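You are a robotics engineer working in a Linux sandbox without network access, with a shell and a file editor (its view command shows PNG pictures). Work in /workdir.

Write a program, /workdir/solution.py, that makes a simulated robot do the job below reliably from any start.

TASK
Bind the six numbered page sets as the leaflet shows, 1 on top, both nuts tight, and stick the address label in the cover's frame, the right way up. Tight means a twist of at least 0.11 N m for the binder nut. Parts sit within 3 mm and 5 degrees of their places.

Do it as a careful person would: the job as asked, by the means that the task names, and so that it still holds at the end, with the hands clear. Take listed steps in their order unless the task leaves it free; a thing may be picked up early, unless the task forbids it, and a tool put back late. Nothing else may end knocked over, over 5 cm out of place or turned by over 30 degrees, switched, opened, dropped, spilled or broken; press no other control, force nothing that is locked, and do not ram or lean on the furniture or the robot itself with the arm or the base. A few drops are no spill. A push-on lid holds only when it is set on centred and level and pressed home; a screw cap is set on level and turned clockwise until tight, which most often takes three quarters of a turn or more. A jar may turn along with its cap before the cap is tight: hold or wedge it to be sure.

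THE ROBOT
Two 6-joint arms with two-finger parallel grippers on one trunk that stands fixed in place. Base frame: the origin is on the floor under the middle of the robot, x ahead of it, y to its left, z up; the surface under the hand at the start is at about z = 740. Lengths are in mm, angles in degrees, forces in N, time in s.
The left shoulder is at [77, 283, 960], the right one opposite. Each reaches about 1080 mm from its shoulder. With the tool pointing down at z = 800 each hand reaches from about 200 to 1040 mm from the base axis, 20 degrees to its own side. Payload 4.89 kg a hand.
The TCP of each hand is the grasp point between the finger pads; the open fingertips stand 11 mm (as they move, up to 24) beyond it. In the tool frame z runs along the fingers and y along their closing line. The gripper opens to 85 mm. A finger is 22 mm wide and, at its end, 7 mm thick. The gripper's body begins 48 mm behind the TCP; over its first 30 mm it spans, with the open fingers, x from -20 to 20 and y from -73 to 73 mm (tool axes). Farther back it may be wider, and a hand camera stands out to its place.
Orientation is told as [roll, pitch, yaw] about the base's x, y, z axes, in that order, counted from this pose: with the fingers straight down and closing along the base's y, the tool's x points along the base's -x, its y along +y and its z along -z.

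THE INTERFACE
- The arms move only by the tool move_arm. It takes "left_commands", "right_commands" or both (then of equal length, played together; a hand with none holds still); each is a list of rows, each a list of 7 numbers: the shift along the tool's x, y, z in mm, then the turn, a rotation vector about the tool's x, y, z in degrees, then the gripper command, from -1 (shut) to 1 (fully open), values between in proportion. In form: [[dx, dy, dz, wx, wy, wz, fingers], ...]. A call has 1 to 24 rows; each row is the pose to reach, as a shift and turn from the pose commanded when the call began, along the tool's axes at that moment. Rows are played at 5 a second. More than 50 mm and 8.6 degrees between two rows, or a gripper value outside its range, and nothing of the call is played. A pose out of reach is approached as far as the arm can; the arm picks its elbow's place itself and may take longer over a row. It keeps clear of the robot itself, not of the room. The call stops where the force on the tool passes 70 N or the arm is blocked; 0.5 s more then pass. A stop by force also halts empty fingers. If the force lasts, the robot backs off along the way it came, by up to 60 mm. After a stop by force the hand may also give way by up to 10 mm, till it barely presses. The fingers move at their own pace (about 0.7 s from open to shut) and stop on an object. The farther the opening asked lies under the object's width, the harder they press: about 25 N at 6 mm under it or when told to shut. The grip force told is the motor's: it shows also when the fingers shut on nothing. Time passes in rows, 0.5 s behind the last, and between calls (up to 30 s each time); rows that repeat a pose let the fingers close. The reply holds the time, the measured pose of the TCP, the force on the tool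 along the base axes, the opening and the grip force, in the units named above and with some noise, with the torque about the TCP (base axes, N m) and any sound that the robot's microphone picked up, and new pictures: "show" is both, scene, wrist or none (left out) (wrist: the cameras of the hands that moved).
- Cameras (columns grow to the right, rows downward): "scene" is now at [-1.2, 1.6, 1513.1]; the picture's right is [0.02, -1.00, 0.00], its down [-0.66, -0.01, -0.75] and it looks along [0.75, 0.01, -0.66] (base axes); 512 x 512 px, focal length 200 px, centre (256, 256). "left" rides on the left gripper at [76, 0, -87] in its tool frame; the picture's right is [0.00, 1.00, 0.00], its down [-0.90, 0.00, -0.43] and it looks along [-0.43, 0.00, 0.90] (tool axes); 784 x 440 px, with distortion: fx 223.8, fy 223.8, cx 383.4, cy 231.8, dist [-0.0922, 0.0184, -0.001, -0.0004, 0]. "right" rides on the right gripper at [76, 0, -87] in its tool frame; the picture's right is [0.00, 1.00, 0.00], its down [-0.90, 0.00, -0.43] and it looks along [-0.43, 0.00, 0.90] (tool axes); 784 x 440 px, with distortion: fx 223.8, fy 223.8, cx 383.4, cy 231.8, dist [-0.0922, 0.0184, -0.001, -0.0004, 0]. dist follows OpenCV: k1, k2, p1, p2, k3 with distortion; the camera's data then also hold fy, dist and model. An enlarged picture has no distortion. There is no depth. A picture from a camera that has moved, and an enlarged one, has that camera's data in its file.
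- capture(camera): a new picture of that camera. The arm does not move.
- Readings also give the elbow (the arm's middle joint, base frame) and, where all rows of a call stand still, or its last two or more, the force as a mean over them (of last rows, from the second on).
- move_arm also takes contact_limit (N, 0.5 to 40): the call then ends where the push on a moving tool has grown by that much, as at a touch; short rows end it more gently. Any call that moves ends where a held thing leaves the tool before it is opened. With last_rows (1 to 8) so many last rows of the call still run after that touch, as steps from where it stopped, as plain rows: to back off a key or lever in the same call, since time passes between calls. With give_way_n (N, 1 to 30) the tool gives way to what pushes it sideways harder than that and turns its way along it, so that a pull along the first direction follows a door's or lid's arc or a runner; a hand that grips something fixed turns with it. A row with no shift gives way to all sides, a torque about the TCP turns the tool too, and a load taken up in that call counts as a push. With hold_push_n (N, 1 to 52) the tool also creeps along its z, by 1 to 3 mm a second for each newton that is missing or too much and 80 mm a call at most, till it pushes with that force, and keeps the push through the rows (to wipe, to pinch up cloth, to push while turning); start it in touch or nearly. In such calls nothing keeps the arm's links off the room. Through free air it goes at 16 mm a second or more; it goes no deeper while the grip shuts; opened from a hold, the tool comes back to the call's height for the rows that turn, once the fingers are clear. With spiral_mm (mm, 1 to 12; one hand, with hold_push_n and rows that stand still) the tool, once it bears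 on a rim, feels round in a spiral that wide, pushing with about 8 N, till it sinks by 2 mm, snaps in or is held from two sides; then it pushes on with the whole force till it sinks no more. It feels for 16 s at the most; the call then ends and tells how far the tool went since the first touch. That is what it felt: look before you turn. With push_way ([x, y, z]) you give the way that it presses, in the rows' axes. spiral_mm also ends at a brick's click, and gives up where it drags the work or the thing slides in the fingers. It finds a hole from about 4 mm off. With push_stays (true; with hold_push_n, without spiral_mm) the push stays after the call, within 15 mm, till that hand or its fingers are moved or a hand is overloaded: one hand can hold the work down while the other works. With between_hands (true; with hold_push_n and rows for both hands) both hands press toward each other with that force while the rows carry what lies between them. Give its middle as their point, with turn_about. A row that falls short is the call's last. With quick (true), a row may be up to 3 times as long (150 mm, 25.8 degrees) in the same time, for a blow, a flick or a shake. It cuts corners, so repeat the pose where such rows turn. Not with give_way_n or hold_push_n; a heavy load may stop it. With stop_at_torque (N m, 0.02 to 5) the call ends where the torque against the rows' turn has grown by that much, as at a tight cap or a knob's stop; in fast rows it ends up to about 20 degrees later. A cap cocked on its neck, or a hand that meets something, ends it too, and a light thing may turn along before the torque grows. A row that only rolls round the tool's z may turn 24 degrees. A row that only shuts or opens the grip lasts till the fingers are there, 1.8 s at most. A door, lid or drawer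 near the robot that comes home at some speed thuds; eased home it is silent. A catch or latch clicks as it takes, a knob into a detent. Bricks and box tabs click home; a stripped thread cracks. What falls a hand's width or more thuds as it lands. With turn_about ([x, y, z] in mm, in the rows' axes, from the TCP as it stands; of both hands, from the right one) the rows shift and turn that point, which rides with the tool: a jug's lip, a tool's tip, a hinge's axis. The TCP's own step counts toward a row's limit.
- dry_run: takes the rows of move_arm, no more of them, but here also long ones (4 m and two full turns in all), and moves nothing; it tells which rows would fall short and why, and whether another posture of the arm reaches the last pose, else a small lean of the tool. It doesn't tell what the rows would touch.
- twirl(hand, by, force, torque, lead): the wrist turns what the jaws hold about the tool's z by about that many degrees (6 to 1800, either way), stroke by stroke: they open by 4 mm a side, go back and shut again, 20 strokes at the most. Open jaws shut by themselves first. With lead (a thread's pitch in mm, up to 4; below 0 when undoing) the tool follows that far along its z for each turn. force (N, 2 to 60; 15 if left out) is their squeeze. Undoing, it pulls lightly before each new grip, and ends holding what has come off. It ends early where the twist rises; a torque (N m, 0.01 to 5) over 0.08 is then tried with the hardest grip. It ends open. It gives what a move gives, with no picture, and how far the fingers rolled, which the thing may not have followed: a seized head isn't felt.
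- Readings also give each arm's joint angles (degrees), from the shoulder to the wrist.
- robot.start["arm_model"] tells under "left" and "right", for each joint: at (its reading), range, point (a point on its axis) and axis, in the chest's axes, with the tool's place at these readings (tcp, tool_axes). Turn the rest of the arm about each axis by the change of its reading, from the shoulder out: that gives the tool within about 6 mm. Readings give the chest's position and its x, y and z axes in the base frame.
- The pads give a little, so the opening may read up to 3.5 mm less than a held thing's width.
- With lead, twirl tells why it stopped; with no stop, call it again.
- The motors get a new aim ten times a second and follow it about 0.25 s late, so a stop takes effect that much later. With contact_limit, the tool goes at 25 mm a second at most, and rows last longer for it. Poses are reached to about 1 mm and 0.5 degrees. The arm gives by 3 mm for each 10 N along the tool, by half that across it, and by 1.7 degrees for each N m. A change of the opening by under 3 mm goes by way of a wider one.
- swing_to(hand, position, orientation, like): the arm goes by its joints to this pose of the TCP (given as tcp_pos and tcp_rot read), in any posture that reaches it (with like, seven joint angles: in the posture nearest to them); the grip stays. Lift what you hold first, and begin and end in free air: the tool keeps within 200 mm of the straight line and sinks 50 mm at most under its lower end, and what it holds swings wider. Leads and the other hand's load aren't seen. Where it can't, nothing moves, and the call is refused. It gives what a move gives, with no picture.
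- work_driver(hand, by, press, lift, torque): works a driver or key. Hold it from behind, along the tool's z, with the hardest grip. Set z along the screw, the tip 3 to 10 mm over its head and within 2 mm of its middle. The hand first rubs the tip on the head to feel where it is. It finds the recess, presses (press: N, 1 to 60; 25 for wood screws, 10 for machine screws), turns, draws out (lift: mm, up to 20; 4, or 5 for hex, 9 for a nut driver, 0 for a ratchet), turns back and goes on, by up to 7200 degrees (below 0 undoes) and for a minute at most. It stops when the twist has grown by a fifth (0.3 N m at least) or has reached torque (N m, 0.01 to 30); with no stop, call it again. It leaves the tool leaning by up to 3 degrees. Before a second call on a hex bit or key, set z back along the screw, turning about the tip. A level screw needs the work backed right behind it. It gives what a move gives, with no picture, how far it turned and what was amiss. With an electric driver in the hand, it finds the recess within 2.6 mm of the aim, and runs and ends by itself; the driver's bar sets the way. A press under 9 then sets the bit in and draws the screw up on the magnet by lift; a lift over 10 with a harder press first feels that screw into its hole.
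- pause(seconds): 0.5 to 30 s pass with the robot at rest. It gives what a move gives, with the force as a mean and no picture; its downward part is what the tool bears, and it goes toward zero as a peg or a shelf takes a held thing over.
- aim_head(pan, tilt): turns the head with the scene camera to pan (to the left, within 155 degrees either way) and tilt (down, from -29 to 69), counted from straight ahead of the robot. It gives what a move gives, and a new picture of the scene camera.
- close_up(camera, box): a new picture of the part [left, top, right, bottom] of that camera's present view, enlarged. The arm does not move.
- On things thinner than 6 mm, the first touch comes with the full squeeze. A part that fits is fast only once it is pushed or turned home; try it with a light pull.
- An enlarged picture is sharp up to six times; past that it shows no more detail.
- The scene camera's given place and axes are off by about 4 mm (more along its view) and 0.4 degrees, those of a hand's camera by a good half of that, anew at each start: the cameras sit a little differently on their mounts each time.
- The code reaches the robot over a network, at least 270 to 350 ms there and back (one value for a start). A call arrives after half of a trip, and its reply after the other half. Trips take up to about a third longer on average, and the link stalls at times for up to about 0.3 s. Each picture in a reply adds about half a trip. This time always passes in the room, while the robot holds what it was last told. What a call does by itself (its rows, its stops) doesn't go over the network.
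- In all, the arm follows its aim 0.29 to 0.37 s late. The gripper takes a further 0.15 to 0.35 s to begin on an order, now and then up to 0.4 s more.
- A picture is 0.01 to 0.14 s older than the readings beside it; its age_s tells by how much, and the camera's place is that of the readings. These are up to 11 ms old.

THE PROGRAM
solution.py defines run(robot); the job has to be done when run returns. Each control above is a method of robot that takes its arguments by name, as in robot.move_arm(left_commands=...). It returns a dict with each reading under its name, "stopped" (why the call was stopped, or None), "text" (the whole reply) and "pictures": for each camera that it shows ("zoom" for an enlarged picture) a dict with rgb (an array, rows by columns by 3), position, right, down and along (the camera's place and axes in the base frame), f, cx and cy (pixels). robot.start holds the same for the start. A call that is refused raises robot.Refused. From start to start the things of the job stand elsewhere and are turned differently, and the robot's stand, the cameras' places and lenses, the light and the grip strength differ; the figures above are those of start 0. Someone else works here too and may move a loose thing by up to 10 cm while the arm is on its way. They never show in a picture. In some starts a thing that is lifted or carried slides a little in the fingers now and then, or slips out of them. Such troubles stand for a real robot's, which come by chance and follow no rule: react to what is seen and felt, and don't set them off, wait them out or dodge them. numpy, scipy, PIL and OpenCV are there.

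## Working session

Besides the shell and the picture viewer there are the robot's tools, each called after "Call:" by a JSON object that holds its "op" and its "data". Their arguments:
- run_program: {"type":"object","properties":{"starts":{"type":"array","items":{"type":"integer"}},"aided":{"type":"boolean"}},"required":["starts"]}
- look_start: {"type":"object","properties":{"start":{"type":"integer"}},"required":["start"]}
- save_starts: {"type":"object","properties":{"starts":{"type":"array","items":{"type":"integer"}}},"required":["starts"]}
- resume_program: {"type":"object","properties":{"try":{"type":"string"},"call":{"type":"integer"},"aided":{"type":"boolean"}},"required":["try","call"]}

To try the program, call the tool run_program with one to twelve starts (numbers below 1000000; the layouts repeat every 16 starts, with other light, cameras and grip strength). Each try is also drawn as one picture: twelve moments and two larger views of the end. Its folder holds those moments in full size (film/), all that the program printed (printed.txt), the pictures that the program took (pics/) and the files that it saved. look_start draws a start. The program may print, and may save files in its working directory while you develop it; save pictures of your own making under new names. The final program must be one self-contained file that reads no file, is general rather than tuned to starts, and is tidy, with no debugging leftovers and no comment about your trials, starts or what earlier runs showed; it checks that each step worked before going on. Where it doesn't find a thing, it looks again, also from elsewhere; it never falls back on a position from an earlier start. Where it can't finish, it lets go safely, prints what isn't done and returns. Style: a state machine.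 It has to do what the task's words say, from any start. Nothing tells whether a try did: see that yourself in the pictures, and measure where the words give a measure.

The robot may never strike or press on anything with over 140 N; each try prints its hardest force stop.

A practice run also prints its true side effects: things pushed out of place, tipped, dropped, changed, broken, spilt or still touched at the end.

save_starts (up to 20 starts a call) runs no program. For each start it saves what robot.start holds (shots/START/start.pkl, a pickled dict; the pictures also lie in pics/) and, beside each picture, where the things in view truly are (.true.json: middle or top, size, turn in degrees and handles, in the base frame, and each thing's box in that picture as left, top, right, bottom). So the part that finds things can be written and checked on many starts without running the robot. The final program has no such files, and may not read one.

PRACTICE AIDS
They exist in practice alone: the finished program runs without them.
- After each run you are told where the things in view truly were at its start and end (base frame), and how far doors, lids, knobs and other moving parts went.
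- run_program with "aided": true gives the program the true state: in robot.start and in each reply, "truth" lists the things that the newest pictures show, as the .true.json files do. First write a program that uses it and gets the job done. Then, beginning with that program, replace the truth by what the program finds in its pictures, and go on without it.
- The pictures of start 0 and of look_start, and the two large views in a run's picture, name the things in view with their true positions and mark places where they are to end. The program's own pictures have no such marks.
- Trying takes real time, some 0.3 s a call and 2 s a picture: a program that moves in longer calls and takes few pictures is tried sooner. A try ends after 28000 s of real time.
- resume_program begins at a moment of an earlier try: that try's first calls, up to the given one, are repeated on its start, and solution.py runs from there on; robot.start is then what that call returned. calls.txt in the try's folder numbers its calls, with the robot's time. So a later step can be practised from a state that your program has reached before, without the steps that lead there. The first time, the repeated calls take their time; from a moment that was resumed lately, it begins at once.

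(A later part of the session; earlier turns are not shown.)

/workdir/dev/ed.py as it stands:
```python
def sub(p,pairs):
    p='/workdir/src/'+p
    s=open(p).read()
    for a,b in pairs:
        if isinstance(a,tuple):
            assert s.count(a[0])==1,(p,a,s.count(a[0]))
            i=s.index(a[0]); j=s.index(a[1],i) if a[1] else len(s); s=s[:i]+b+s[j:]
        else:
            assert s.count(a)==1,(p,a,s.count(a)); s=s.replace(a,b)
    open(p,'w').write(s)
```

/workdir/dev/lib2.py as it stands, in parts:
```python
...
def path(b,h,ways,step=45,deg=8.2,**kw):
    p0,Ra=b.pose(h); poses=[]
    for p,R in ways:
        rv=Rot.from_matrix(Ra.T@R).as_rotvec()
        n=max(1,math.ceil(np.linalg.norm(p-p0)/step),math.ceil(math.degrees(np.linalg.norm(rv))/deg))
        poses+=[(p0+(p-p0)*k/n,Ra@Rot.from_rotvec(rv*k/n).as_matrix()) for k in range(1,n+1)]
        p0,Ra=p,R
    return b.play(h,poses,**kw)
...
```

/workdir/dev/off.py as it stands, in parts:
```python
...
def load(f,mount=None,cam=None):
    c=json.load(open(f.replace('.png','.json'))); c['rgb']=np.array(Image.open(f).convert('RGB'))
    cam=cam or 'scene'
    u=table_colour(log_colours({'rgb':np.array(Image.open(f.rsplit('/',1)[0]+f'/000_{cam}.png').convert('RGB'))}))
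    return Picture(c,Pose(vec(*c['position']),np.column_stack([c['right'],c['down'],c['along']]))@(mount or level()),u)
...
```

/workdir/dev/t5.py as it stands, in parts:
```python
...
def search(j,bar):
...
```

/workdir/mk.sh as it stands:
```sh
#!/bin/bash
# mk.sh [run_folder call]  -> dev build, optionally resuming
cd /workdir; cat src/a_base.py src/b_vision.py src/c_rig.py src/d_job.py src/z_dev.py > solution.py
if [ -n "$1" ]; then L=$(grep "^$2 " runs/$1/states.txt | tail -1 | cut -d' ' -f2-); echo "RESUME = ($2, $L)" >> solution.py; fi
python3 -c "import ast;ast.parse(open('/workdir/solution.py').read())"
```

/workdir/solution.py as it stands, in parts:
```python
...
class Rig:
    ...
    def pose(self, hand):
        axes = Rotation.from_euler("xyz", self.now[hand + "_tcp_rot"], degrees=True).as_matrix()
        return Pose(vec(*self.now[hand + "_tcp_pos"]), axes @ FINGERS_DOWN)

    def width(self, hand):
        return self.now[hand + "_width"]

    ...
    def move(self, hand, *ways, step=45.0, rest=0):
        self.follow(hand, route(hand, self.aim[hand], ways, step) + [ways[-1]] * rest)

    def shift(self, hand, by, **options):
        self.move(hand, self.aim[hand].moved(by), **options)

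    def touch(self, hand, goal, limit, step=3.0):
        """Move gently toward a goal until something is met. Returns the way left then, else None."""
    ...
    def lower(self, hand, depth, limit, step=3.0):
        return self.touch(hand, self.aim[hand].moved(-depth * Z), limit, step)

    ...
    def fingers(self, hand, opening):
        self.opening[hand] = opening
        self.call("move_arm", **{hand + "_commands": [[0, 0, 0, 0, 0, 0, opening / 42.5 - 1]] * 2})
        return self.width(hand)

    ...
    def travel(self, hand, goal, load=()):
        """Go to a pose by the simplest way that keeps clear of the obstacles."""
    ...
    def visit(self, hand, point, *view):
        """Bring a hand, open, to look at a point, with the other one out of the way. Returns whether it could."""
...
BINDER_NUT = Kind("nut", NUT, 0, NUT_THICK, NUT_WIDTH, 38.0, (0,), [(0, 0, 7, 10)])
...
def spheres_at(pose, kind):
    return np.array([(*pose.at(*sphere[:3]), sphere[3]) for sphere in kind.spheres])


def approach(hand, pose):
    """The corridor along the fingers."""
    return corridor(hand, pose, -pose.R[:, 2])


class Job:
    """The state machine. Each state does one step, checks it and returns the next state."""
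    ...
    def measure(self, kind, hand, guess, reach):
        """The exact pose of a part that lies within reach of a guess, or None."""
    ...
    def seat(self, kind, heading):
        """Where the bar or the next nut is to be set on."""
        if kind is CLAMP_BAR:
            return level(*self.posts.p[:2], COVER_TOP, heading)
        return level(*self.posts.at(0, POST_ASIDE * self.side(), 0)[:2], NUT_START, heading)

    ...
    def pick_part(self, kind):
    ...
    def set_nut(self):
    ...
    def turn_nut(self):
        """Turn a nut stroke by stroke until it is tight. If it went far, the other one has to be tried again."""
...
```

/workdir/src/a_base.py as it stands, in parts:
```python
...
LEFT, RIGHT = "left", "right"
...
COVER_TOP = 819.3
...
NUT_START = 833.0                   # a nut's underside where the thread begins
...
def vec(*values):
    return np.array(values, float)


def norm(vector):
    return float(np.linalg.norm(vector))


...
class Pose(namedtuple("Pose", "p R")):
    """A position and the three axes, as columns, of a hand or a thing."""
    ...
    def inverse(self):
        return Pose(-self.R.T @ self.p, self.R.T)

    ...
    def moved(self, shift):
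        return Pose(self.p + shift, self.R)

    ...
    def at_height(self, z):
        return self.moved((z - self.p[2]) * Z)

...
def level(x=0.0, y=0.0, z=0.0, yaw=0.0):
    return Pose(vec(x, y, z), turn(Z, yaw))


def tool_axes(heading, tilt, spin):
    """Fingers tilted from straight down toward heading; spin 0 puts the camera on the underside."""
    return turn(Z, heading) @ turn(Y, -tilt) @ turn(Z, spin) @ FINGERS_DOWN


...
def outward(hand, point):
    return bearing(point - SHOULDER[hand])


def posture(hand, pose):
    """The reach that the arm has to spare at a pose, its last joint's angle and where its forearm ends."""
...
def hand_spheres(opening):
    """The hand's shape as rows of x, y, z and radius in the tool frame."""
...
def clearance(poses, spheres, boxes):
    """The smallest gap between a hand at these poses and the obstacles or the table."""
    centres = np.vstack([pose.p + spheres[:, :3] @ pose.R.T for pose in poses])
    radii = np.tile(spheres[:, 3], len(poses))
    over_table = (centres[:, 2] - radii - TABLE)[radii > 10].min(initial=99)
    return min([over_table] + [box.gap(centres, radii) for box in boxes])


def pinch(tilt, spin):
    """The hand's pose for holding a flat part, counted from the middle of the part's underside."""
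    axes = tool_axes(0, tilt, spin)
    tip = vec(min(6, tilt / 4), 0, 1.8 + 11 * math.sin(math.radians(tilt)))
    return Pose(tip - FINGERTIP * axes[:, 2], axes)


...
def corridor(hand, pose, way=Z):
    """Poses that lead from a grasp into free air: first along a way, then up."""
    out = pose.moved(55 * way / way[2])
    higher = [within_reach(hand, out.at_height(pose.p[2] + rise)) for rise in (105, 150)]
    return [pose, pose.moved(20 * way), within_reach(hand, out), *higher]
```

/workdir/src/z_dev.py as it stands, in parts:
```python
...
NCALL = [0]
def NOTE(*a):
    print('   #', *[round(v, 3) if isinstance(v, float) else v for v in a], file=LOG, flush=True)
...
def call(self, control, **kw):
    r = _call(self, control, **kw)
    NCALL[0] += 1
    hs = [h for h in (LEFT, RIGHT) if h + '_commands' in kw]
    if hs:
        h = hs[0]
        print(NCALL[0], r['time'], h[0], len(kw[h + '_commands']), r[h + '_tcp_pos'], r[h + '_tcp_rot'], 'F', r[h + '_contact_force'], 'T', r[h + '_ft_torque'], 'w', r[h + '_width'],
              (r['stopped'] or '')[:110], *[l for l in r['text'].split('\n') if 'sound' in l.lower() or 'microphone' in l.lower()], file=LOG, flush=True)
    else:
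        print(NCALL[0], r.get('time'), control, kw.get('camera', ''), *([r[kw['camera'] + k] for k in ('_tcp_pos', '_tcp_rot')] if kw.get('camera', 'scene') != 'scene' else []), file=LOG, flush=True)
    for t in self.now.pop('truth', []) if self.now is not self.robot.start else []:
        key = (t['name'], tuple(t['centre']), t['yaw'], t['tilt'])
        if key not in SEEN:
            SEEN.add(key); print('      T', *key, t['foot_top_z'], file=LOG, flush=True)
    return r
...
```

```bash
cd /workdir; cat > dev/nutlog.py <<'EOF'
import sys,re
run=sys.argv[1]; lim=int(sys.argv[2]) if len(sys.argv)>2 else 60; skip=int(sys.argv[3]) if len(sys.argv)>3 else 0
nuts={}; out=[]; hand=None
for l in open('/workdir/runs/%s/log.txt'%run):
    m=re.match(r'\s+T binder nut \(([-\d.]+), ([-\d.]+), ([-\d.]+)\) ([-\d.]+)',l)
    if m and float(m[3])>830 and float(m[3])<841: nuts[round(float(m[2])/40+0.0)]=(float(m[1]),float(m[2]),float(m[4]))
    m=re.match(r'(\d+) \S+ ([lr]) \d+ \[(.*?)\] \[(.*?)\] F \[(.*?)\] T \[(.*?)\] w (\S+)',l)
    if m: hand=(m[1],m[2],eval(m[3]),eval(m[4]),eval(m[5]),float(m[7]))
    if l.startswith('== turn') or l.startswith('== finish'): out.append(l.strip())
    if '# creep' in l or re.search('# probe -?1 ',l):
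        p=l.split(); y=hand[2][1]
        ks=sorted(nuts,key=lambda k:abs(nuts[k][1]-y)); n=nuts[ks[0]]; o=nuts[ks[-1]]
        out.append('%s %s s%s %7.1f tw %5.2f hand %6.1f nut %5.0f rel %5.1f w %.1f F %s  n %s,%s other %s'%(hand[0],hand[1],p[2],float(p[3]),float(p[4]),hand[3][2],n[2],(hand[3][2]-n[2])%360,hand[5],hand[4],n[0],n[1],o))
print('\n'.join(out[skip:skip+lim]))
EOF
python3 dev/nutlog.py 039_start52 70; python3 dev/nutlog.py 039_start58 40
```

```text
== turn_nut after call 223
274 r s-1  2172.5 tw  0.05 hand  133.3 nut    66 rel  67.3 w 22.1 F (-1.0, 0.8, -0.5)  n 870.0,-41.0 other (870.0, -41.0, 66.0)
278 r s-1  2177.5 tw  0.04 hand  128.3 nut    61 rel  67.3 w 22.1 F (0.6, -0.4, -0.2)  n 870.0,-41.0 other (870.0, -41.0, 61.0)
282 r s-1  2182.5 tw  0.05 hand  123.1 nut    56 rel  67.1 w 22.1 F (-0.3, 0.4, -0.1)  n 870.0,-41.0 other (870.0, -41.0, 56.0)
286 r s-1  2187.5 tw  0.07 hand  117.8 nut    50 rel  67.8 w 22.1 F (-1.0, -0.6, -0.5)  n 870.0,-41.0 other (870.0, -41.0, 50.0)
290 r s-1  2192.5 tw  0.09 hand  112.9 nut    45 rel  67.9 w 22.1 F (-0.8, -1.9, -0.5)  n 871.0,-41.0 other (871.0, -41.0, 45.0)
294 r s-1  2197.5 tw  0.08 hand  107.7 nut    40 rel  67.7 w 22.1 F (-1.1, -0.3, 0.4)  n 871.0,-41.0 other (871.0, -41.0, 40.0)
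298 r s-1  2202.5 tw  0.12 hand  102.9 nut    35 rel  67.9 w 22.1 F (-1.0, -0.2, -0.2)  n 871.0,-41.0 other (871.0, -41.0, 35.0)
302 r s-1  2207.5 tw  0.13 hand   97.8 nut    30 rel  67.8 w 22.1 F (-2.1, -0.7, -0.3)  n 871.0,-41.0 other (871.0, -41.0, 30.0)
306 r s-1  2212.5 tw  0.15 hand   92.8 nut    25 rel  67.8 w 22.1 F (-0.6, -1.7, -0.7)  n 871.0,-40.0 other (871.0, -40.0, 25.0)
310 r s-1  2217.5 tw  0.17 hand   87.7 nut    21 rel  66.7 w 22.1 F (0.2, -3.4, 0.1)  n 871.0,-40.0 other (871.0, -40.0, 21.0)
314 r s-1  2222.5 tw  0.17 hand   82.8 nut    16 rel  66.8 w 22.3 F (-0.8, -1.2, -1.1)  n 870.0,-41.0 other (870.0, -41.0, 16.0)
318 r s-1  2227.5 tw  0.23 hand   77.9 nut    11 rel  66.9 w 22.3 F (-1.5, -0.6, 0.1)  n 870.0,-41.0 other (870.0, -41.0, 11.0)
== turn_nut after call 361
413 l s1  2198.5 tw  0.06 hand   57.1 nut    34 rel  23.1 w 21.9 F (1.1, -0.2, 3.1)  n 871.0,41.0 other (870.0, -39.0, 12.0)
417 l s1  2203.5 tw  0.10 hand   52.0 nut    29 rel  23.0 w 21.9 F (0.4, 0.3, 4.1)  n 871.0,41.0 other (870.0, -39.0, 12.0)
421 l s1  2208.5 tw  0.07 hand   46.9 nut    24 rel  22.9 w 21.9 F (0.6, -0.2, 2.4)  n 871.0,41.0 other (870.0, -39.0, 12.0)
425 l s1  2213.5 tw  0.07 hand   41.9 nut    19 rel  22.9 w 21.9 F (0.3, -1.2, 4.1)  n 871.0,41.0 other (870.0, -39.0, 12.0)
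429 l s1  2218.5 tw  0.12 hand   36.7 nut    14 rel  22.7 w 21.9 F (0.1, 0.7, 5.3)  n 871.0,41.0 other (870.0, -39.0, 12.0)
433 l s1  2223.5 tw  0.12 hand   31.8 nut    10 rel  21.8 w 21.9 F (0.2, -0.4, 3.6)  n 871.0,41.0 other (870.0, -39.0, 12.0)
437 l s1  2228.5 tw  0.13 hand   26.8 nut     5 rel  21.8 w 22.4 F (0.0, -0.3, 3.7)  n 871.0,40.0 other (870.0, -40.0, 12.0)
441 l s1  2233.5 tw  0.14 hand   22.0 nut     0 rel  22.0 w 22.4 F (0.5, -2.5, 3.3)  n 871.0,40.0 other (870.0, -40.0, 12.0)
445 l s1  2238.5 tw  0.18 hand   17.0 nut    -4 rel  21.0 w 22.4 F (3.2, -2.7, 4.2)  n 870.0,40.0 other (870.0, -40.0, 12.0)
== turn_nut after call 452
458 r s-1  2232.5 tw  0.07 hand  140.4 nut    12 rel 128.4 w 23.7 F (0.4, 0.0, -0.2)  n 870.0,-40.0 other (871.0, 41.0, -4.0)
462 r s-1  2237.5 tw  0.03 hand  135.3 nut    12 rel 123.3 w 23.7 F (0.0, 0.5, 0.5)  n 870.0,-40.0 other (871.0, 41.0, -4.0)
466 r s-1  2242.5 tw -0.02 hand  130.2 nut    12 rel 118.2 w 23.2 F (0.2, -2.7, -0.1)  n 870.0,-40.0 other (871.0, 41.0, -4.0)
470 r s-1  2247.5 tw  0.09 hand  125.1 nut    12 rel 113.1 w 22.1 F (0.0, -1.3, 0.6)  n 870.0,-39.0 other (871.0, 41.0, -4.0)
474 r s-1  2252.5 tw  0.15 hand  120.5 nut     8 rel 112.5 w 22.0 F (-0.1, -2.0, -0.6)  n 871.0,-40.0 other (872.0, 40.0, -4.0)
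478 r s-1  2257.5 tw  0.20 hand  115.6 nut     4 rel 111.6 w 22.5 F (-0.6, -4.6, 0.3)  n 871.0,-40.0 other (872.0, 40.0, -4.0)
== turn_nut after call 485
491 l s1  2243.5 tw  0.14 hand   90.3 nut    -6 rel  96.3 w 24.0 F (0.9, -0.6, 2.1)  n 869.0,39.0 other (867.0, -41.0, 3.0)
495 l s1  2248.5 tw  0.13 hand   85.3 nut    -6 rel  91.3 w 24.0 F (0.7, 0.1, 2.0)  n 869.0,39.0 other (867.0, -41.0, 3.0)
499 l s1  2253.5 tw  0.12 hand   79.9 nut    -7 rel  86.9 w 24.0 F (0.3, -0.4, 3.2)  n 869.0,39.0 other (867.0, -41.0, 3.0)
503 l s1  2258.5 tw  0.09 hand   74.6 nut    -7 rel  81.6 w 23.5 F (-3.2, 0.2, 3.1)  n 869.0,39.0 other (867.0, -41.0, 3.0)
507 l s1  2263.5 tw  0.05 hand   69.8 nut    -7 rel  76.8 w 23.3 F (0.2, 0.6, 4.4)  n 869.0,39.0 other (867.0, -41.0, 3.0)
511 l s1  2268.5 tw -0.05 hand   64.5 nut    -7 rel  71.5 w 22.8 F (0.3, -0.5, 3.2)  n 869.0,39.0 other (867.0, -41.0, 3.0)
515 l s1  2273.5 tw  0.12 hand   60.0 nut    -8 rel  68.0 w 22.2 F (-0.2, 0.7, 4.6)  n 869.0,39.0 other (867.0, -41.0, 3.0)
519 l s1  2278.5 tw  0.17 hand   55.5 nut   -11 rel  66.5 w 22.5 F (-2.5, -0.4, 4.7)  n 869.0,38.0 other (867.0, -41.0, 3.0)
523 l s1  2283.5 tw  0.23 hand   50.3 nut   -15 rel  65.3 w 22.5 F (1.0, -2.7, 2.4)  n 869.0,39.0 other (867.0, -41.0, 3.0)
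== turn_nut after call 530
536 r s-1  2262.5 tw  0.13 hand  140.3 nut     3 rel 137.3 w 23.9 F (-0.8, -1.5, 0.3)  n 868.0,-40.0 other (870.0, 39.0, -15.0)
540 r s-1  2267.5 tw  0.15 hand  135.3 nut     2 rel 133.3 w 23.9 F (-1.5, -1.6, -2.4)  n 869.0,-40.0 other (870.0, 40.0, -15.0)
544 r s-1  2272.5 tw  0.11 hand  130.0 nut     2 rel 128.0 w 23.9 F (-0.4, -2.1, -2.2)  n 869.0,-40.0 other (870.0, 40.0, -14.0)
548 r s-1  2277.5 tw  0.00 hand  124.9 nut     2 rel 122.9 w 23.3 F (-0.9, -0.3, -3.3)  n 869.0,-40.0 other (870.0, 40.0, -14.0)
552 r s-1  2282.5 tw -0.04 hand  120.1 nut     2 rel 118.1 w 22.8 F (0.8, -0.7, -2.8)  n 870.0,-40.0 other (870.0, 40.0, -14.0)
556 r s-1  2287.5 tw  0.09 hand  115.0 nut     2 rel 113.0 w 21.8 F (-1.8, -1.7, -2.0)  n 869.0,-40.0 other (870.0, 40.0, -14.0)
560 r s-1  2292.5 tw  0.22 hand  110.8 nut    -1 rel 111.8 w 22.7 F (-1.0, -1.3, -2.8)  n 870.0,-40.0 other (871.0, 40.0, -14.0)
== turn_nut after call 567
573 l s1  2288.5 tw  0.23 hand   90.6 nut   -19 rel 109.6 w 22.8 F (1.7, -2.3, 0.6)  n 868.0,39.0 other (866.0, -41.0, -2.0)
636 l s1     1.5 tw  0.09 hand  -26.6 nut   -18 rel 351.4 w 23.6 F (-0.2, -0.7, 0.4)  n 870.0,38.0 other (867.0, -41.0, -2.0)
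643 l s1     3.0 tw  0.09 hand  -28.1 nut   -18 rel 349.9 w 23.6 F (-0.6, -0.7, 0.7)  n 870.0,38.0 other (868.0, -41.0, -2.0)
662 r s-1     1.5 tw  0.01 hand   24.0 nut    -1 rel  25.0 w 22.5 F (-0.8, -1.1, 0.3)  n 868.0,-41.0 other (870.0, 38.0, -18.0)
669 r s-1     3.0 tw  0.09 hand   22.5 nut    -2 rel  24.5 w 22.5 F (1.1, -2.8, -0.4)  n 867.0,-41.0 other (869.0, 39.0, -18.0)
== finish after call 677
== turn_nut after call 257
308 r s-1  2177.1 tw  0.04 hand  116.2 nut    49 rel  67.2 w 21.7 F (-1.1, 0.8, -0.8)  n 869.0,-241.0 other (869.0, -241.0, 49.0)
312 r s-1  2182.1 tw  0.04 hand  111.0 nut    44 rel  67.0 w 21.7 F (0.4, -0.4, -0.1)  n 869.0,-241.0 other (869.0, -241.0, 44.0)
316 r s-1  2187.1 tw  0.07 hand  105.8 nut    39 rel  66.8 w 21.7 F (-0.3, 0.5, -0.4)  n 869.0,-241.0 other (869.0, -241.0, 39.0)
320 r s-1  2192.1 tw  0.11 hand  100.8 nut    34 rel  66.8 w 21.7 F (-1.4, -2.8, 0.5)  n 870.0,-241.0 other (870.0, -241.0, 34.0)
324 r s-1  2197.1 tw  0.10 hand   95.8 nut    29 rel  66.8 w 21.7 F (-0.7, -2.9, 0.6)  n 870.0,-241.0 other (870.0, -241.0, 29.0)
328 r s-1  2202.1 tw  0.10 hand   90.6 nut    24 rel  66.6 w 21.7 F (0.1, -2.9, -0.9)  n 870.0,-240.0 other (870.0, -240.0, 24.0)
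332 r s-1  2207.1 tw  0.11 hand   85.5 nut    19 rel  66.5 w 21.7 F (0.4, -3.7, -0.5)  n 870.0,-240.0 other (870.0, -240.0, 19.0)
336 r s-1  2212.1 tw  0.10 hand   80.6 nut    14 rel  66.6 w 22.3 F (0.4, 0.1, -0.2)  n 870.0,-240.0 other (870.0, -240.0, 14.0)
340 r s-1  2217.1 tw  0.14 hand   75.6 nut     9 rel  66.6 w 22.3 F (-0.3, -1.7, -0.2)  n 870.0,-240.0 other (870.0, -240.0, 9.0)
344 r s-1  2222.1 tw  0.12 hand   70.5 nut     4 rel  66.5 w 22.3 F (-0.7, -0.2, 0.4)  n 870.0,-240.0 other (870.0, -240.0, 4.0)
348 r s-1  2227.1 tw  0.16 hand   65.5 nut    -1 rel  66.5 w 22.3 F (-0.2, -2.9, 0.6)  n 870.0,-240.0 other (870.0, -240.0, -1.0)
352 r s-1  2232.1 tw  0.17 hand   60.6 nut    -6 rel  66.6 w 22.3 F (-0.7, -2.6, -0.4)  n 870.0,-240.0 other (870.0, -240.0, -6.0)
356 r s-1  2237.1 tw  0.17 hand   55.6 nut   -11 rel  66.6 w 22.3 F (0.2, -2.5, -0.5)  n 870.0,-240.0 other (870.0, -240.0, -11.0)
360 r s-1  2242.1 tw  0.22 hand   50.8 nut   -15 rel  65.8 w 22.3 F (-0.8, -2.5, 0.7)  n 871.0,-240.0 other (871.0, -240.0, -15.0)
== turn_nut after call 404
455 r s1  2200.2 tw  0.07 hand   98.0 nut  -149 rel 247.0 w 21.8 F (0.3, 0.4, 2.8)  n 872.0,-160.0 other (871.0, -241.0, -15.0)
459 r s1  2205.2 tw  0.05 hand   92.9 nut  -154 rel 246.9 w 21.8 F (-0.3, -0.1, 3.6)  n 872.0,-160.0 other (871.0, -241.0, -15.0)
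463 r s1  2210.2 tw  0.08 hand   87.8 nut  -159 rel 246.8 w 21.8 F (0.8, 0.6, 2.7)  n 872.0,-160.0 other (871.0, -241.0, -15.0)
467 r s1  2215.2 tw  0.08 hand   83.1 nut  -164 rel 247.1 w 21.8 F (0.8, -0.5, 2.3)  n 872.0,-160.0 other (871.0, -241.0, -15.0)
471 r s1  2220.2 tw  0.08 hand   77.8 nut  -169 rel 246.8 w 22.4 F (-0.5, -0.7, 3.0)  n 872.0,-160.0 other (871.0, -241.0, -15.0)
475 r s1  2225.2 tw  0.13 hand   72.9 nut  -174 rel 246.9 w 22.4 F (-0.2, -0.5, 3.4)  n 872.0,-160.0 other (871.0, -241.0, -15.0)
479 r s1  2230.2 tw  0.13 hand   67.4 nut  -179 rel 246.4 w 22.4 F (0.6, -1.0, 3.3)  n 872.0,-160.0 other (871.0, -241.0, -15.0)
483 r s1  2235.2 tw  0.15 hand   62.8 nut   176 rel 246.8 w 22.4 F (0.6, 0.0, 3.1)  n 872.0,-160.0 other (871.0, -241.0, -15.0)
487 r s1  2240.2 tw  0.18 hand   57.6 nut   171 rel 246.6 w 22.4 F (-0.1, -2.5, 2.2)  n 872.0,-160.0 other (871.0, -241.0, -15.0)
491 r s1  2245.2 tw  0.20 hand   52.8 nut   167 rel 245.8 w 22.4 F (-0.4, -2.5, 2.5)  n 872.0,-160.0 other (871.0, -241.0, -15.0)
== turn_nut after call 498
503 r s-1  2247.1 tw  0.19 hand  128.0 nut   -20 rel 148.0 w 23.3 F (-1.4, -1.0, -0.1)  n 871.0,-241.0 other (872.0, -161.0, 167.0)
566 r s1     1.5 tw -0.04 hand   16.1 nut   168 rel 208.1 w 22.6 F (-0.2, 0.0, -0.8)  n 873.0,-162.0 other (872.0, -242.0, -18.0)
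573 r s1     3.0 tw -0.04 hand   14.4 nut   168 rel 206.4 w 22.6 F (0.3, 0.0, 0.9)  n 873.0,-162.0 other (873.0, -241.0, -18.0)
591 r s-1     1.5 tw -0.05 hand   11.0 nut   -17 rel  28.0 w 23.4 F (-0.2, 4.3, 1.3)  n 873.0,-242.0 other (873.0, -162.0, 168.0)
598 r s-1     3.0 tw -0.07 hand    9.2 nut   -16 rel  25.2 w 22.6 F (-0.6, 5.4, 0.4)  n 873.0,-242.0 other (873.0, -162.0, 169.0)
== finish after call 606
```

```bash
cd /workdir; python3 dev/nutlog.py 039_start55 62 | cut -c1-110; grep -l twirl runs/*/calls.txt | head; for n in 49 50 52 55 56 58 60 62 63 73 77; do python3 - <<EOF
import re
print($n, [l for l in open('/workdir/runs/039_start$n/calls.txt')][:0], end=' ')
EOF
done
```

```text
== turn_nut after call 240
318 r s-1  2192.7 tw  0.04 hand   55.2 nut  -103 rel 158.2 w 21.8 F (-0.5, 0.1, -0.2)  n 871.0,8.0 other (871.
322 r s-1  2197.7 tw  0.05 hand   50.2 nut  -108 rel 158.2 w 21.8 F (-2.0, -0.1, -0.2)  n 871.0,8.0 other (871
326 r s-1  2202.7 tw  0.05 hand   45.4 nut  -112 rel 157.4 w 21.8 F (-0.6, 0.7, 0.3)  n 871.0,8.0 other (871.0
330 r s-1  2207.7 tw  0.06 hand   40.2 nut  -117 rel 157.2 w 21.8 F (0.3, 0.7, 0.3)  n 871.0,8.0 other (871.0,
334 r s-1  2212.7 tw  0.06 hand   35.1 nut  -122 rel 157.1 w 22.5 F (-0.2, -0.7, -0.6)  n 872.0,8.0 other (872
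338 r s-1  2217.7 tw  0.10 hand   30.0 nut  -127 rel 157.0 w 22.5 F (-1.9, 0.0, 0.7)  n 872.0,8.0 other (872.0
342 r s-1  2222.7 tw  0.09 hand   25.0 nut  -131 rel 156.0 w 22.5 F (0.7, -0.3, 0.4)  n 872.0,8.0 other (872.0
346 r s-1  2227.7 tw  0.12 hand   20.4 nut  -136 rel 156.4 w 22.5 F (-0.5, -0.4, 0.5)  n 872.0,8.0 other (872.
350 r s-1  2232.7 tw  0.11 hand   15.3 nut  -140 rel 155.3 w 22.5 F (-0.1, 2.9, -0.2)  n 872.0,8.0 other (872.
354 r s-1  2237.7 tw  0.11 hand    9.9 nut  -143 rel 152.9 w 22.7 F (0.4, 2.3, -0.6)  n 872.0,8.0 other (872.0
358 r s-1  2242.7 tw  0.12 hand    5.2 nut  -144 rel 149.2 w 23.4 F (0.4, 2.8, 1.0)  n 871.0,8.0 other (871.0,
362 r s-1  2247.7 tw  0.08 hand   -0.1 nut  -144 rel 143.9 w 23.9 F (1.3, 4.1, -0.8)  n 871.0,8.0 other (871.0
366 r s-1  2252.7 tw  0.09 hand   -4.8 nut  -145 rel 140.2 w 24.1 F (1.8, 2.5, 0.0)  n 871.0,8.0 other (871.0,
370 r s-1  2257.7 tw  0.07 hand  -10.1 nut  -145 rel 134.9 w 24.1 F (-0.1, 3.5, 0.7)  n 871.0,8.0 other (871.0
374 r s-1  2262.7 tw  0.06 hand  -15.1 nut  -145 rel 129.9 w 24.1 F (-0.6, 3.8, -0.2)  n 871.0,8.0 other (871.
378 r s-1  2267.7 tw  0.01 hand  -20.0 nut  -145 rel 125.0 w 23.6 F (0.0, 4.9, 0.2)  n 871.0,8.0 other (871.0,
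382 r s-1  2272.7 tw -0.02 hand  -25.4 nut  -145 rel 119.6 w 23.1 F (0.1, 3.4, -0.7)  n 871.0,8.0 other (871.0
386 r s-1  2277.7 tw -0.03 hand  -30.0 nut  -145 rel 115.0 w 22.4 F (0.3, 3.5, -0.2)  n 871.0,8.0 other (871.0
394 r s-1  2284.1 tw  0.07 hand   81.8 nut  -144 rel 225.8 w 24.2 F (0.5, 0.9, -0.1)  n 872.0,9.0 other (872.0
398 r s-1  2289.1 tw  0.04 hand   76.7 nut  -144 rel 220.7 w 24.2 F (0.0, 0.3, 1.9)  n 872.0,9.0 other (872.0,
402 r s-1  2294.1 tw  0.01 hand   71.3 nut  -144 rel 215.3 w 23.5 F (1.2, -0.3, 2.3)  n 872.0,9.0 other (872.0
406 r s-1  2299.1 tw -0.01 hand   66.5 nut  -144 rel 210.5 w 23.1 F (0.7, 0.1, 2.2)  n 872.0,9.0 other (872.0,
411 r s-1  2314.0 tw  0.15 hand   52.2 nut  -146 rel 198.2 w 23.0 F (-3.7, 1.4, 0.3)  n 872.0,8.0 other (872.0
415 r s-1  2319.0 tw  0.11 hand   47.1 nut  -147 rel 194.1 w 23.3 F (0.4, 1.2, -0.3)  n 872.0,8.0 other (872.0
419 r s-1  2324.0 tw  0.12 hand   42.1 nut  -147 rel 189.1 w 23.7 F (-2.4, -0.5, 0.7)  n 872.0,9.0 other (872.
423 r s-1  2329.0 tw  0.10 hand   36.6 nut  -147 rel 183.6 w 24.1 F (-0.7, 0.1, -0.2)  n 872.0,9.0 other (872.
427 r s-1  2334.0 tw  0.11 hand   31.7 nut  -147 rel 178.7 w 24.1 F (-1.2, 2.2, 0.4)  n 872.0,9.0 other (872.0
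431 r s-1  2339.0 tw  0.02 hand   26.5 nut  -147 rel 173.5 w 23.7 F (-0.3, 0.7, 0.2)  n 872.0,9.0 other (872.0
435 r s-1  2344.0 tw -0.01 hand   21.6 nut  -147 rel 168.6 w 23.7 F (0.0, 0.6, 0.2)  n 872.0,9.0 other (872.0,
439 r s-1  2349.0 tw -0.05 hand   16.7 nut  -147 rel 163.7 w 22.7 F (0.2, -0.6, 0.6)  n 872.0,9.0 other (872.0
444 r s-1  2360.9 tw  0.12 hand    5.5 nut  -148 rel 153.5 w 22.7 F (0.8, 1.2, 0.1)  n 871.0,8.0 other (871.0,
448 r s-1  2365.9 tw  0.11 hand   -0.1 nut  -149 rel 148.9 w 22.8 F (0.0, 2.6, 0.1)  n 871.0,8.0 other (871.0,
452 r s-1  2370.9 tw  0.11 hand   -5.1 nut  -149 rel 143.9 w 23.6 F (-2.7, 2.6, 0.8)  n 872.0,8.0 other (872.0
456 r s-1  2375.9 tw  0.08 hand  -10.0 nut  -149 rel 139.0 w 24.1 F (1.1, 3.6, 0.3)  n 872.0,8.0 other (872.0,
460 r s-1  2380.9 tw  0.08 hand  -15.3 nut  -150 rel 134.7 w 24.1 F (-0.9, 3.9, 0.4)  n 871.0,8.0 other (871.0
464 r s-1  2385.9 tw  0.04 hand  -20.5 nut  -150 rel 129.5 w 24.1 F (0.7, 4.5, -0.2)  n 871.0,8.0 other (871.0
468 r s-1  2390.9 tw  0.03 hand  -25.5 nut  -150 rel 124.5 w 23.7 F (0.0, 3.8, 0.0)  n 871.0,8.0 other (871.0,
472 r s-1  2395.9 tw -0.03 hand  -30.6 nut  -150 rel 119.4 w 23.0 F (1.0, 3.7, 0.6)  n 871.0,8.0 other (871.0,
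480 r s-1  2402.2 tw  0.09 hand   82.2 nut  -150 rel 232.2 w 23.6 F (-0.5, -0.5, 0.6)  n 871.0,9.0 other (871.
484 r s-1  2407.2 tw  0.07 hand   76.8 nut  -150 rel 226.8 w 23.9 F (1.1, 0.3, -0.4)  n 871.0,9.0 other (871.0
488 r s-1  2412.2 tw  0.06 hand   71.7 nut  -150 rel 221.7 w 23.9 F (0.2, 0.2, 0.1)  n 871.0,9.0 other (871.0,
492 r s-1  2417.2 tw  0.03 hand   66.5 nut  -150 rel 216.5 w 23.6 F (-1.5, -1.1, 0.3)  n 871.0,9.0 other (871.
496 r s-1  2422.2 tw -0.03 hand   61.6 nut  -150 rel 211.6 w 23.3 F (0.2, -0.2, 0.4)  n 871.0,9.0 other (871.0
500 r s-1  2427.2 tw -0.07 hand   56.6 nut  -149 rel 205.6 w 22.7 F (-1.2, 1.5, -1.0)  n 872.0,9.0 other (872.
505 r s-1  2435.8 tw  0.12 hand   48.5 nut  -149 rel 197.5 w 23.1 F (-0.2, 0.9, -0.3)  n 872.0,9.0 other (872.
509 r s-1  2440.8 tw  0.12 hand   43.1 nut  -151 rel 194.1 w 23.2 F (-0.5, 0.1, 0.2)  n 871.0,8.0 other (871.0
513 r s-1  2445.8 tw  0.12 hand   38.1 nut  -151 rel 189.1 w 23.6 F (-1.7, 1.7, -0.3)  n 871.0,8.0 other (871.
517 r s-1  2450.8 tw  0.07 hand   33.2 nut  -151 rel 184.2 w 24.3 F (-1.3, 0.4, 0.1)  n 871.0,8.0 other (871.0
521 r s-1  2455.8 tw  0.08 hand   27.7 nut  -151 rel 178.7 w 24.3 F (0.6, 0.8, -0.5)  n 871.0,8.0 other (871.0
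525 r s-1  2460.8 tw  0.05 hand   22.9 nut  -151 rel 173.9 w 24.3 F (0.4, 3.7, 0.3)  n 871.0,8.0 other (871.0,
529 r s-1  2465.8 tw -0.03 hand   17.8 nut  -151 rel 168.8 w 23.7 F (-0.6, 0.3, 0.2)  n 871.0,8.0 other (871.0
533 r s-1  2470.8 tw -0.01 hand   13.0 nut  -151 rel 164.0 w 23.2 F (-0.4, 0.8, 1.0)  n 871.0,8.0 other (871.0
537 r s-1  2475.8 tw  0.07 hand    8.1 nut  -151 rel 159.1 w 22.6 F (-2.2, 0.6, 0.4)  n 872.0,8.0 other (872.0
541 r s-1  2480.8 tw  0.13 hand    3.2 nut  -151 rel 154.2 w 22.6 F (-2.5, 2.7, -0.7)  n 872.0,8.0 other (872.
545 r s-1  2485.8 tw  0.12 hand   -2.0 nut  -152 rel 150.0 w 23.4 F (-2.8, 2.9, 0.1)  n 872.0,8.0 other (872.0
549 r s-1  2490.8 tw  0.12 hand   -7.1 nut  -152 rel 144.9 w 23.7 F (-0.4, 2.7, 0.7)  n 872.0,8.0 other (872.0
553 r s-1  2495.8 tw  0.11 hand  -12.1 nut  -152 rel 139.9 w 24.0 F (0.7, 3.7, 0.8)  n 872.0,8.0 other (872.0,
557 r s-1  2500.8 tw  0.10 hand  -17.3 nut  -153 rel 135.7 w 24.0 F (-0.1, 4.8, 0.3)  n 872.0,8.0 other (872.0
561 r s-1  2505.8 tw  0.07 hand  -22.2 nut  -153 rel 130.8 w 24.0 F (-0.5, 3.3, -0.1)  n 872.0,8.0 other (872.
565 r s-1  2510.8 tw  0.01 hand  -27.2 nut  -153 rel 125.8 w 23.3 F (1.3, 4.0, 0.4)  n 872.0,8.0 other (872.0,
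569 r s-1  2515.8 tw -0.04 hand  -32.5 nut  -153 rel 120.5 w 23.1 F (-0.4, 4.6, 1.2)  n 872.0,8.0 other (872.0
runs/009_start3/calls.txt
49 [] 50 [] 52 [] 55 [] 56 [] 58 [] 60 [] 62 [] 63 [] 73 [] 77 [] 
```

```bash
cd /workdir; grep -n twirl runs/009_start3/calls.txt; grep -n -B3 -A12 "twirl" runs/009_start3/solution.py | tail -70; ls runs/009_start3; grep -n -i -A6 "twirl\|rolled" runs/009_start3/printed.txt runs/009_start3/log.txt 2>/dev/null | cut -c1-400 | head -60
```

```text
187:187 340.9 s twirl
189:189 369.5 s twirl
191:191 398.6 s twirl
193:193 427.4 s twirl
195:195 455.9 s twirl
237-    shot(b,h,V(872,-39,836),30); trr(b,'nut')
238-    turn(-120) if False else None
239-    for k in range(5):
240:        b.last=robot.twirl(hand=h,by=360,lead=1.0,torque=0.15); st(b,h,'twirl'); log(b.last['text'].split('\n')[:2],b.last['text'].split('\n')[-3:],b.last['right_joint angles'])
241-        shot(b,h,V(872,-39,836),30); trr(b,'nut')
calls.txt
film
film.png
log.txt
pics
printed.txt
solution.py
runs/009_start3/log.txt:31:twirl t 340.9 r [872.6, -40.0, 855.8] [0.2, -0.3, -120.2] F [-0.3, 0.2, -0.5] T [0.01, -0.01, 0.04] w 34.5 0.0   
runs/009_start3/log.txt:32:['time: 340.9', 'left_tcp_pos: [558.1, 378.7, 1099.1]'] ['head pan, tilt: [3.6, 38.3]', 'fingers rolled: 360.0', 'strokes: 3'] [16.6, 68.8, 0.0, 23.5, 92.1, 90.4, 136.8]
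runs/009_start3/log.txt-33-[('binder nut', [721.0, -178.0, 746.0], 172.0, 0, [740.0, 753.0]), ('binder nut', [873.0, -40.0, 838.0], -7.0, 0, [832.0, 845.0])]
runs/009_start3/log.txt:34:twirl t 369.5 r [871.5, -40.3, 855.1] [-0.2, -0.3, -120.1] F [-0.4, 0.0, 0.0] T [0.04, -0.02, 0.0] w 34.5 0.1   
runs/009_start3/log.txt:35:['time: 369.5', 'left_tcp_pos: [558.1, 378.8, 1099.1]'] ['head pan, tilt: [3.6, 38.3]', 'fingers rolled: 360.0', 'strokes: 3'] [16.5, 68.7, 0.0, 23.7, 92.1, 90.0, 136.6]
runs/009_start3/log.txt-36-[('binder nut', [721.0, -178.0, 746.0], 172.0, 0, [740.0, 753.0]), ('binder nut', [872.0, -40.0, 838.0], -7.0, 0, [831.0, 844.0])]
runs/009_start3/log.txt:37:twirl t 398.6 r [871.4, -40.7, 854.1] [-0.6, -0.1, -120.3] F [-0.1, -0.3, 0.1] T [0.01, -0.01, -0.02] w 34.5 0.0   
runs/009_start3/log.txt:38:['time: 398.6', 'left_tcp_pos: [558.1, 378.7, 1099.2]'] ['head pan, tilt: [3.6, 38.3]', 'fingers rolled: 360.0', 'strokes: 3'] [16.4, 68.6, 0.0, 24.0, 92.1, 89.7, 136.6]
runs/009_start3/log.txt-39-[('binder nut', [721.0, -178.0, 746.0], 172.0, 0, [740.0, 753.0]), ('binder nut', [871.0, -40.0, 837.0], -8.0, 0, [830.0, 843.0])]
runs/009_start3/log.txt:40:twirl t 427.4 r [872.3, -40.8, 853.5] [-0.5, 0.1, -120.2] F [0.5, 0.4, 0.0] T [0.0, -0.02, 0.0] w 34.5 0.0   
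runs/009_start3/log.txt:41:['time: 427.4', 'left_tcp_pos: [558.1, 378.7, 1099.2]'] ['head pan, tilt: [3.6, 38.3]', 'fingers rolled: 360.0', 'strokes: 3'] [16.3, 68.6, 0.0, 24.1, 92.5, 89.6, 136.5]
runs/009_start3/log.txt-42-[('binder nut', [721.0, -178.0, 746.0], 172.0, 0, [740.0, 753.0]), ('binder nut', [872.0, -41.0, 836.0], -8.0, 0, [829.0, 842.0])]
runs/009_start3/log.txt:43:twirl t 455.9 r [871.1, -41.1, 853.1] [-0.4, 0.3, -120.5] F [0.2, 0.3, -0.2] T [-0.01, -0.02, -0.02] w 34.5 0.1   
runs/009_start3/log.txt:44:['time: 455.9', 'left_tcp_pos: [558.1, 378.7, 1099.2]'] ['head pan, tilt: [3.6, 38.3]', 'fingers rolled: 360.0', 'strokes: 3'] [16.3, 67.9, 0.0, 25.7, 93.6, 89.5, 136.8]
runs/009_start3/log.txt-45-[('binder nut', [721.0, -178.0, 746.0], 172.0, 0, [740.0, 753.0]), ('binder nut', [871.0, -41.0, 835.0], -8.0, 0, [829.0, 842.0])]
```

```bash
cd /workdir; python3 - <<'EOF'
import pickle,glob
for n in range(16):
    s=pickle.load(open('shots/%d/start.pkl'%n,'rb'))
    if n==0: print([k for k in s]); print(s['text'][:3000])
EOF
```

```text
['stopped', 'text', 'time', 'left_tcp_pos', 'left_tcp_rot', 'left_contact_force', 'left_ft_torque', 'left_width', 'left_finger_force', 'left_joint angles', 'left_elbow', 'right_tcp_pos', 'right_tcp_rot', 'right_contact_force', 'right_ft_torque', 'right_width', 'right_finger_force', 'right_joint angles', 'right_elbow', 'chest position', 'chest axes', 'head pan, tilt', 'pictures', 'arm_model']
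time: 0.0
left_tcp_pos: [618.3, 353.8, 1124.8]
left_tcp_rot: [0.0, 0.0, 0.0]
left_contact_force: [0.8, 0.2, -0.3]
left_ft_torque: [-0.03, 0.0, -0.01]
left_width: 85.2
left_finger_force: 0.1
left_joint angles: [-7.1, 7.3, 0.0, 84.8, 92.1, 90.0, -7.1]
left_elbow: [114.7, 420.5, 1380.3]
right_tcp_pos: [631.5, -130.1, 1038.0]
right_tcp_rot: [0.0, 0.0, 0.0]
right_contact_force: [0.2, -0.2, -0.6]
right_ft_torque: [0.0, -0.02, -0.01]
right_width: 85.3
right_finger_force: 0.1
right_joint angles: [14.8, 19.7, 0.0, 82.1, 101.8, 90.0, 14.9]
right_elbow: [195.6, -378.1, 1360.3]
chest position: [-0.0, -0.0, 960.1]
chest axes: [[1.0, -0.0004, 0.0], [0.0004, 1.0, 0.0], [0.0, 0.0, 1.0]]
head pan, tilt: [1.1, 41.6]
```

```bash
cd /workdir; python3 - <<'EOF'
import sys; sys.path.insert(0,'/workdir/dev')
from ed import sub
sub('z_dev.py',[("    NCALL[0] += 1\n    hs =","    NCALL[0] += 1\n    if r.get('time', 0) > 1700: raise SystemExit('too long')\n    hs ="),
("'w', r[h + '_width'],","'w', r[h + '_width'], r[h + '_finger_force'],")])
EOF
cat > dev/exp_flip.py <<'EOF'

def truth_of(rig, name, near):
    r = rig.robot.capture(camera=RIGHT); NCALL[0] += 1
    ts = [t for t in r['truth'] if t['name'] == name]
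    t = min(ts, key=lambda t: norm(vec(*t['centre'])[:2] - near[:2])); NOTE('truth', t['centre'], t['yaw'], t['tilt']); return t
def pick_sheet(self):
    rig = self.rig; hand = RIGHT
    if hasattr(self, 'did'): return None
    self.did = True
    p = vec(715, -287, 740)
    rig.visit(hand, p, -150, 220, 27); part = self.measure(BINDER_NUT, hand, level(*p), 45)
    head = outward(hand, part.p)
    at = level(*part.p, head)
    rig.opening[hand] = 38.0
    ways = approach(hand, at @ pinch(0, 0)); rig.travel(hand, ways[2]); rig.move(hand, ways[1]); rig.touch(hand, ways[0], 6, step=5)
    rig.fingers(hand, 0); rig.call('pause', seconds=1); NOTE('shut', rig.now['right_finger_force'], rig.width(hand)); rig.fingers(hand, 38.0)
    for f in (60, 30):
        r = rig.call('twirl', hand=hand, by=-30, force=f, lead=-0.8); NOTE('twirl', f, r['right_finger_force'], r['right_width'], r['right_tcp_pos'], r['text'].split('\n')[-4:], r['stopped'])
        r = rig.call('pause', seconds=2); NOTE('after', r['right_finger_force'], r['right_width'])
        rig.aim[hand] = rig.pose(hand); rig.opening[hand] = 0.0; rig.move(hand, ways[0].moved(1 * Z)); NOTE('after move', rig.now['right_finger_force'], rig.width(hand)); rig.fingers(hand, 38.0)
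    rig.move(hand, ways[2])
    for k in range(2):
        t = truth_of(rig, 'binder nut', p); c = vec(*t['centre']); c[2] = 746.5 if t['tilt'] < 20 or t['tilt'] > 160 else 751
        def tool(tilt, c):
            axes = tool_axes(head, tilt, 0); return Pose(c + 2.5 * Z - 19 * axes[:, 2], axes)
        a = tool(48, c)
        rig.move(hand, tool(48, c + 60 * Z)); rig.move(hand, tool(48, c + 12 * Z)); rig.touch(hand, a, 5); rig.fingers(hand, 0)
        rig.move(hand, tool(48, c + 40 * Z)); rig.move(hand, tool(0, c + 40 * Z), tool(-42, c + 40 * Z)); rig.lower(hand, 50, 3); rig.fingers(hand, 38.0)
        rig.shift(hand, 60 * Z); rig.move(hand, tool(0, c + 70 * Z))
    t = truth_of(rig, 'binder nut', p)
    if t['tilt'] < 160: return None
    part = self.measure(BINDER_NUT, hand, level(*t['centre'][:2], 740), 25)
    self.locate = lambda kind: part
    self.pick_part(BINDER_NUT)
    self.sheets_on, self.bar_on = 7, True
    def gauge():
        hand, grip, _, heading = self.grasp
        ways = corridor(hand, self.seat(BINDER_NUT, heading).at_height(COVER_TOP).moved(-45 * X) @ grip)
        rig.travel(hand, ways[3], spheres_at(grip.inverse(), BINDER_NUT)); rig.move(hand, ways[2], ways[0].moved(34 * Z)); return grip
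    self.gauge_nut = gauge
    self.set_nut()
    self.turned[-1] = 10 * 360 - 700
    global NUT_START
    NUT_START += 0.8 * self.turned[-1] / 360
    try: self.turn_nut()
    except Setback as e: NOTE(e)
    return None
Job.pick_sheet = pick_sheet
EOF
./mk.sh; cat dev/exp_flip.py >> solution.py; cat dev/truth.py | head -30; python3 - <<'EOF'
exec(open('/workdir/src/a_base.py').read())
c=vec(715,-287,786); head=outward(RIGHT,c)
for tilt in (48,0,-42):
    axes=tool_axes(head,tilt,0); print(tilt,posture(RIGHT,Pose(c-19*axes[:,2],axes)), clearance([Pose(c-37*Z-19*axes[:,2],axes)],hand_spheres(38),[]))
EOF
```

```text
import glob
# layout: label, nuts, bar, binder, leaflet
L={0:((882,-410,-88),[(714,-234),(956,-254)],(695,-38,-96),(810,0),(1083,18,-91)),
1:((835,-320,-69),[(740,-15),(751,-170)],(1001,58,109),(860,100),(1165,26,-88)),
2:((855,-332,-94),[(792,-148),(933,-111)],(688,8,-98),(810,50),(1117,-16,-80)),
3:((869,-389,-84),[(721,-178),(788,-243)],(921,-261,-22),(810,0),(1085,50,-90)),
4:((872,-302,-59),[(678,-109),(679,-270)],(772,-367,-105),(810,0),(1156,87,-79)),
5:((889,-350,-112),[(653,-236),(714,-103)],(840,-222,-5),(810,0),(1137,75,-71)),
6:((810,-345,-94),[(826,-108),(849,-242)],(864,-174,7),(810,50),(1105,98,-106)),
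7:((771,-290,-98),[(726,-78),(778,-123)],(705,33,58),(810,50),(1032,-91,-96)),
8:((851,-256,-104),[(722,-109),(889,-136)],(683,-249,-51),(810,50),(1099,-66,-87)),
9:((874,-375,-105),[(752,-391),(816,-231)],(712,-232,72),(810,0),(1115,-70,-109)),
10:((743,-595,-75),[(765,-377),(843,-450)],(931,-78,104),(810,-200),(1147,-293,-85)),
11:((751,-423,-68),[(722,-148),(788,-271)],(940,-258,-20),(860,-50),(1203,7,-101)),
12:((876,-253,-89),[(715,-287),(832,-223)],(752,-115,1),(810,50),(1054,141,-90)),
13:((786,-387,-98),[(846,-174),(850,-261)],(656,-106,-123),(810,0),(1092,68,-85)),
14:((724,-498,-78),[(702,-345),(807,-263)],(945,-340,67),(860,-100),(1165,-19,-70)),
15:((847,-417,-75),[(771,-440),(771,-378)],(707,-574,-107),(810,-100),(1118,-41,-109))}
SURV={int(d.split('start')[1])%16:sorted(glob.glob(d+'/pics/*zoom.png')) for d in glob.glob('/workdir/runs/024_*')+glob.glob('/workdir/runs/025_*')}
48 (423.6538812817953, -11.145918668939988, array([ 445.22022915, -453.22104321,  887.73032135])) -4.575580526041449
0 (255.42385226673503, -11.565541479798092, array([ 614.79550471, -420.84714836, 1047.        ])) 68.0
-42 (54.53564809573811, -6.82284810202036, array([ 816.92594578, -389.17726136, 1046.39999602])) 47.19473086366895
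```

```bash
cd /workdir; python3 - <<'EOF'
exec(open('/workdir/src/a_base.py').read())
c=vec(715,-287,786); head=outward(RIGHT,c)
for tilt in (36,0,-52):
    axes=tool_axes(head,tilt,0); print(tilt,posture(RIGHT,Pose(c-19*axes[:,2],axes)), clearance([Pose(c-37*Z-19*axes[:,2],axes)],hand_spheres(38),[]))
s=open('/workdir/dev/exp_flip.py').read()
s=s.replace('tool(48,','tool(36,').replace('tool(-42,','tool(-52,')
s=s.replace("    p = vec(715, -287, 740)\n","    seven = any(t['name'] == 'address label' and t['centre'][0] < 800 for t in rig.robot.start['truth'])\n    p = vec(778, -123, 740) if seven else vec(715, -287, 740)\n")
s=s.replace("    at = level(*part.p, head)\n","    at = level(*part.p, 90 if seven else head)\n")
s=s.replace("    for k in range(2):\n","    if seven: return None\n    for k in range(2):\n")
open('/workdir/dev/exp_flip.py','w').write(s)
EOF
./mk.sh; cat dev/exp_flip.py >> solution.py
```

```text
36 (401.1557455024739, -12.299775859833964, array([ 474.52782528, -446.11538782,  939.7240886 ])) 24.23536591180357
0 (255.42385226673503, -11.565541479798092, array([ 614.79550471, -420.84714836, 1047.        ])) 68.0
-52 (12.674477648555126, -5.45617939472572, array([ 860.82084587, -382.80615956, 1025.13168941])) 36.86857950137835
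```

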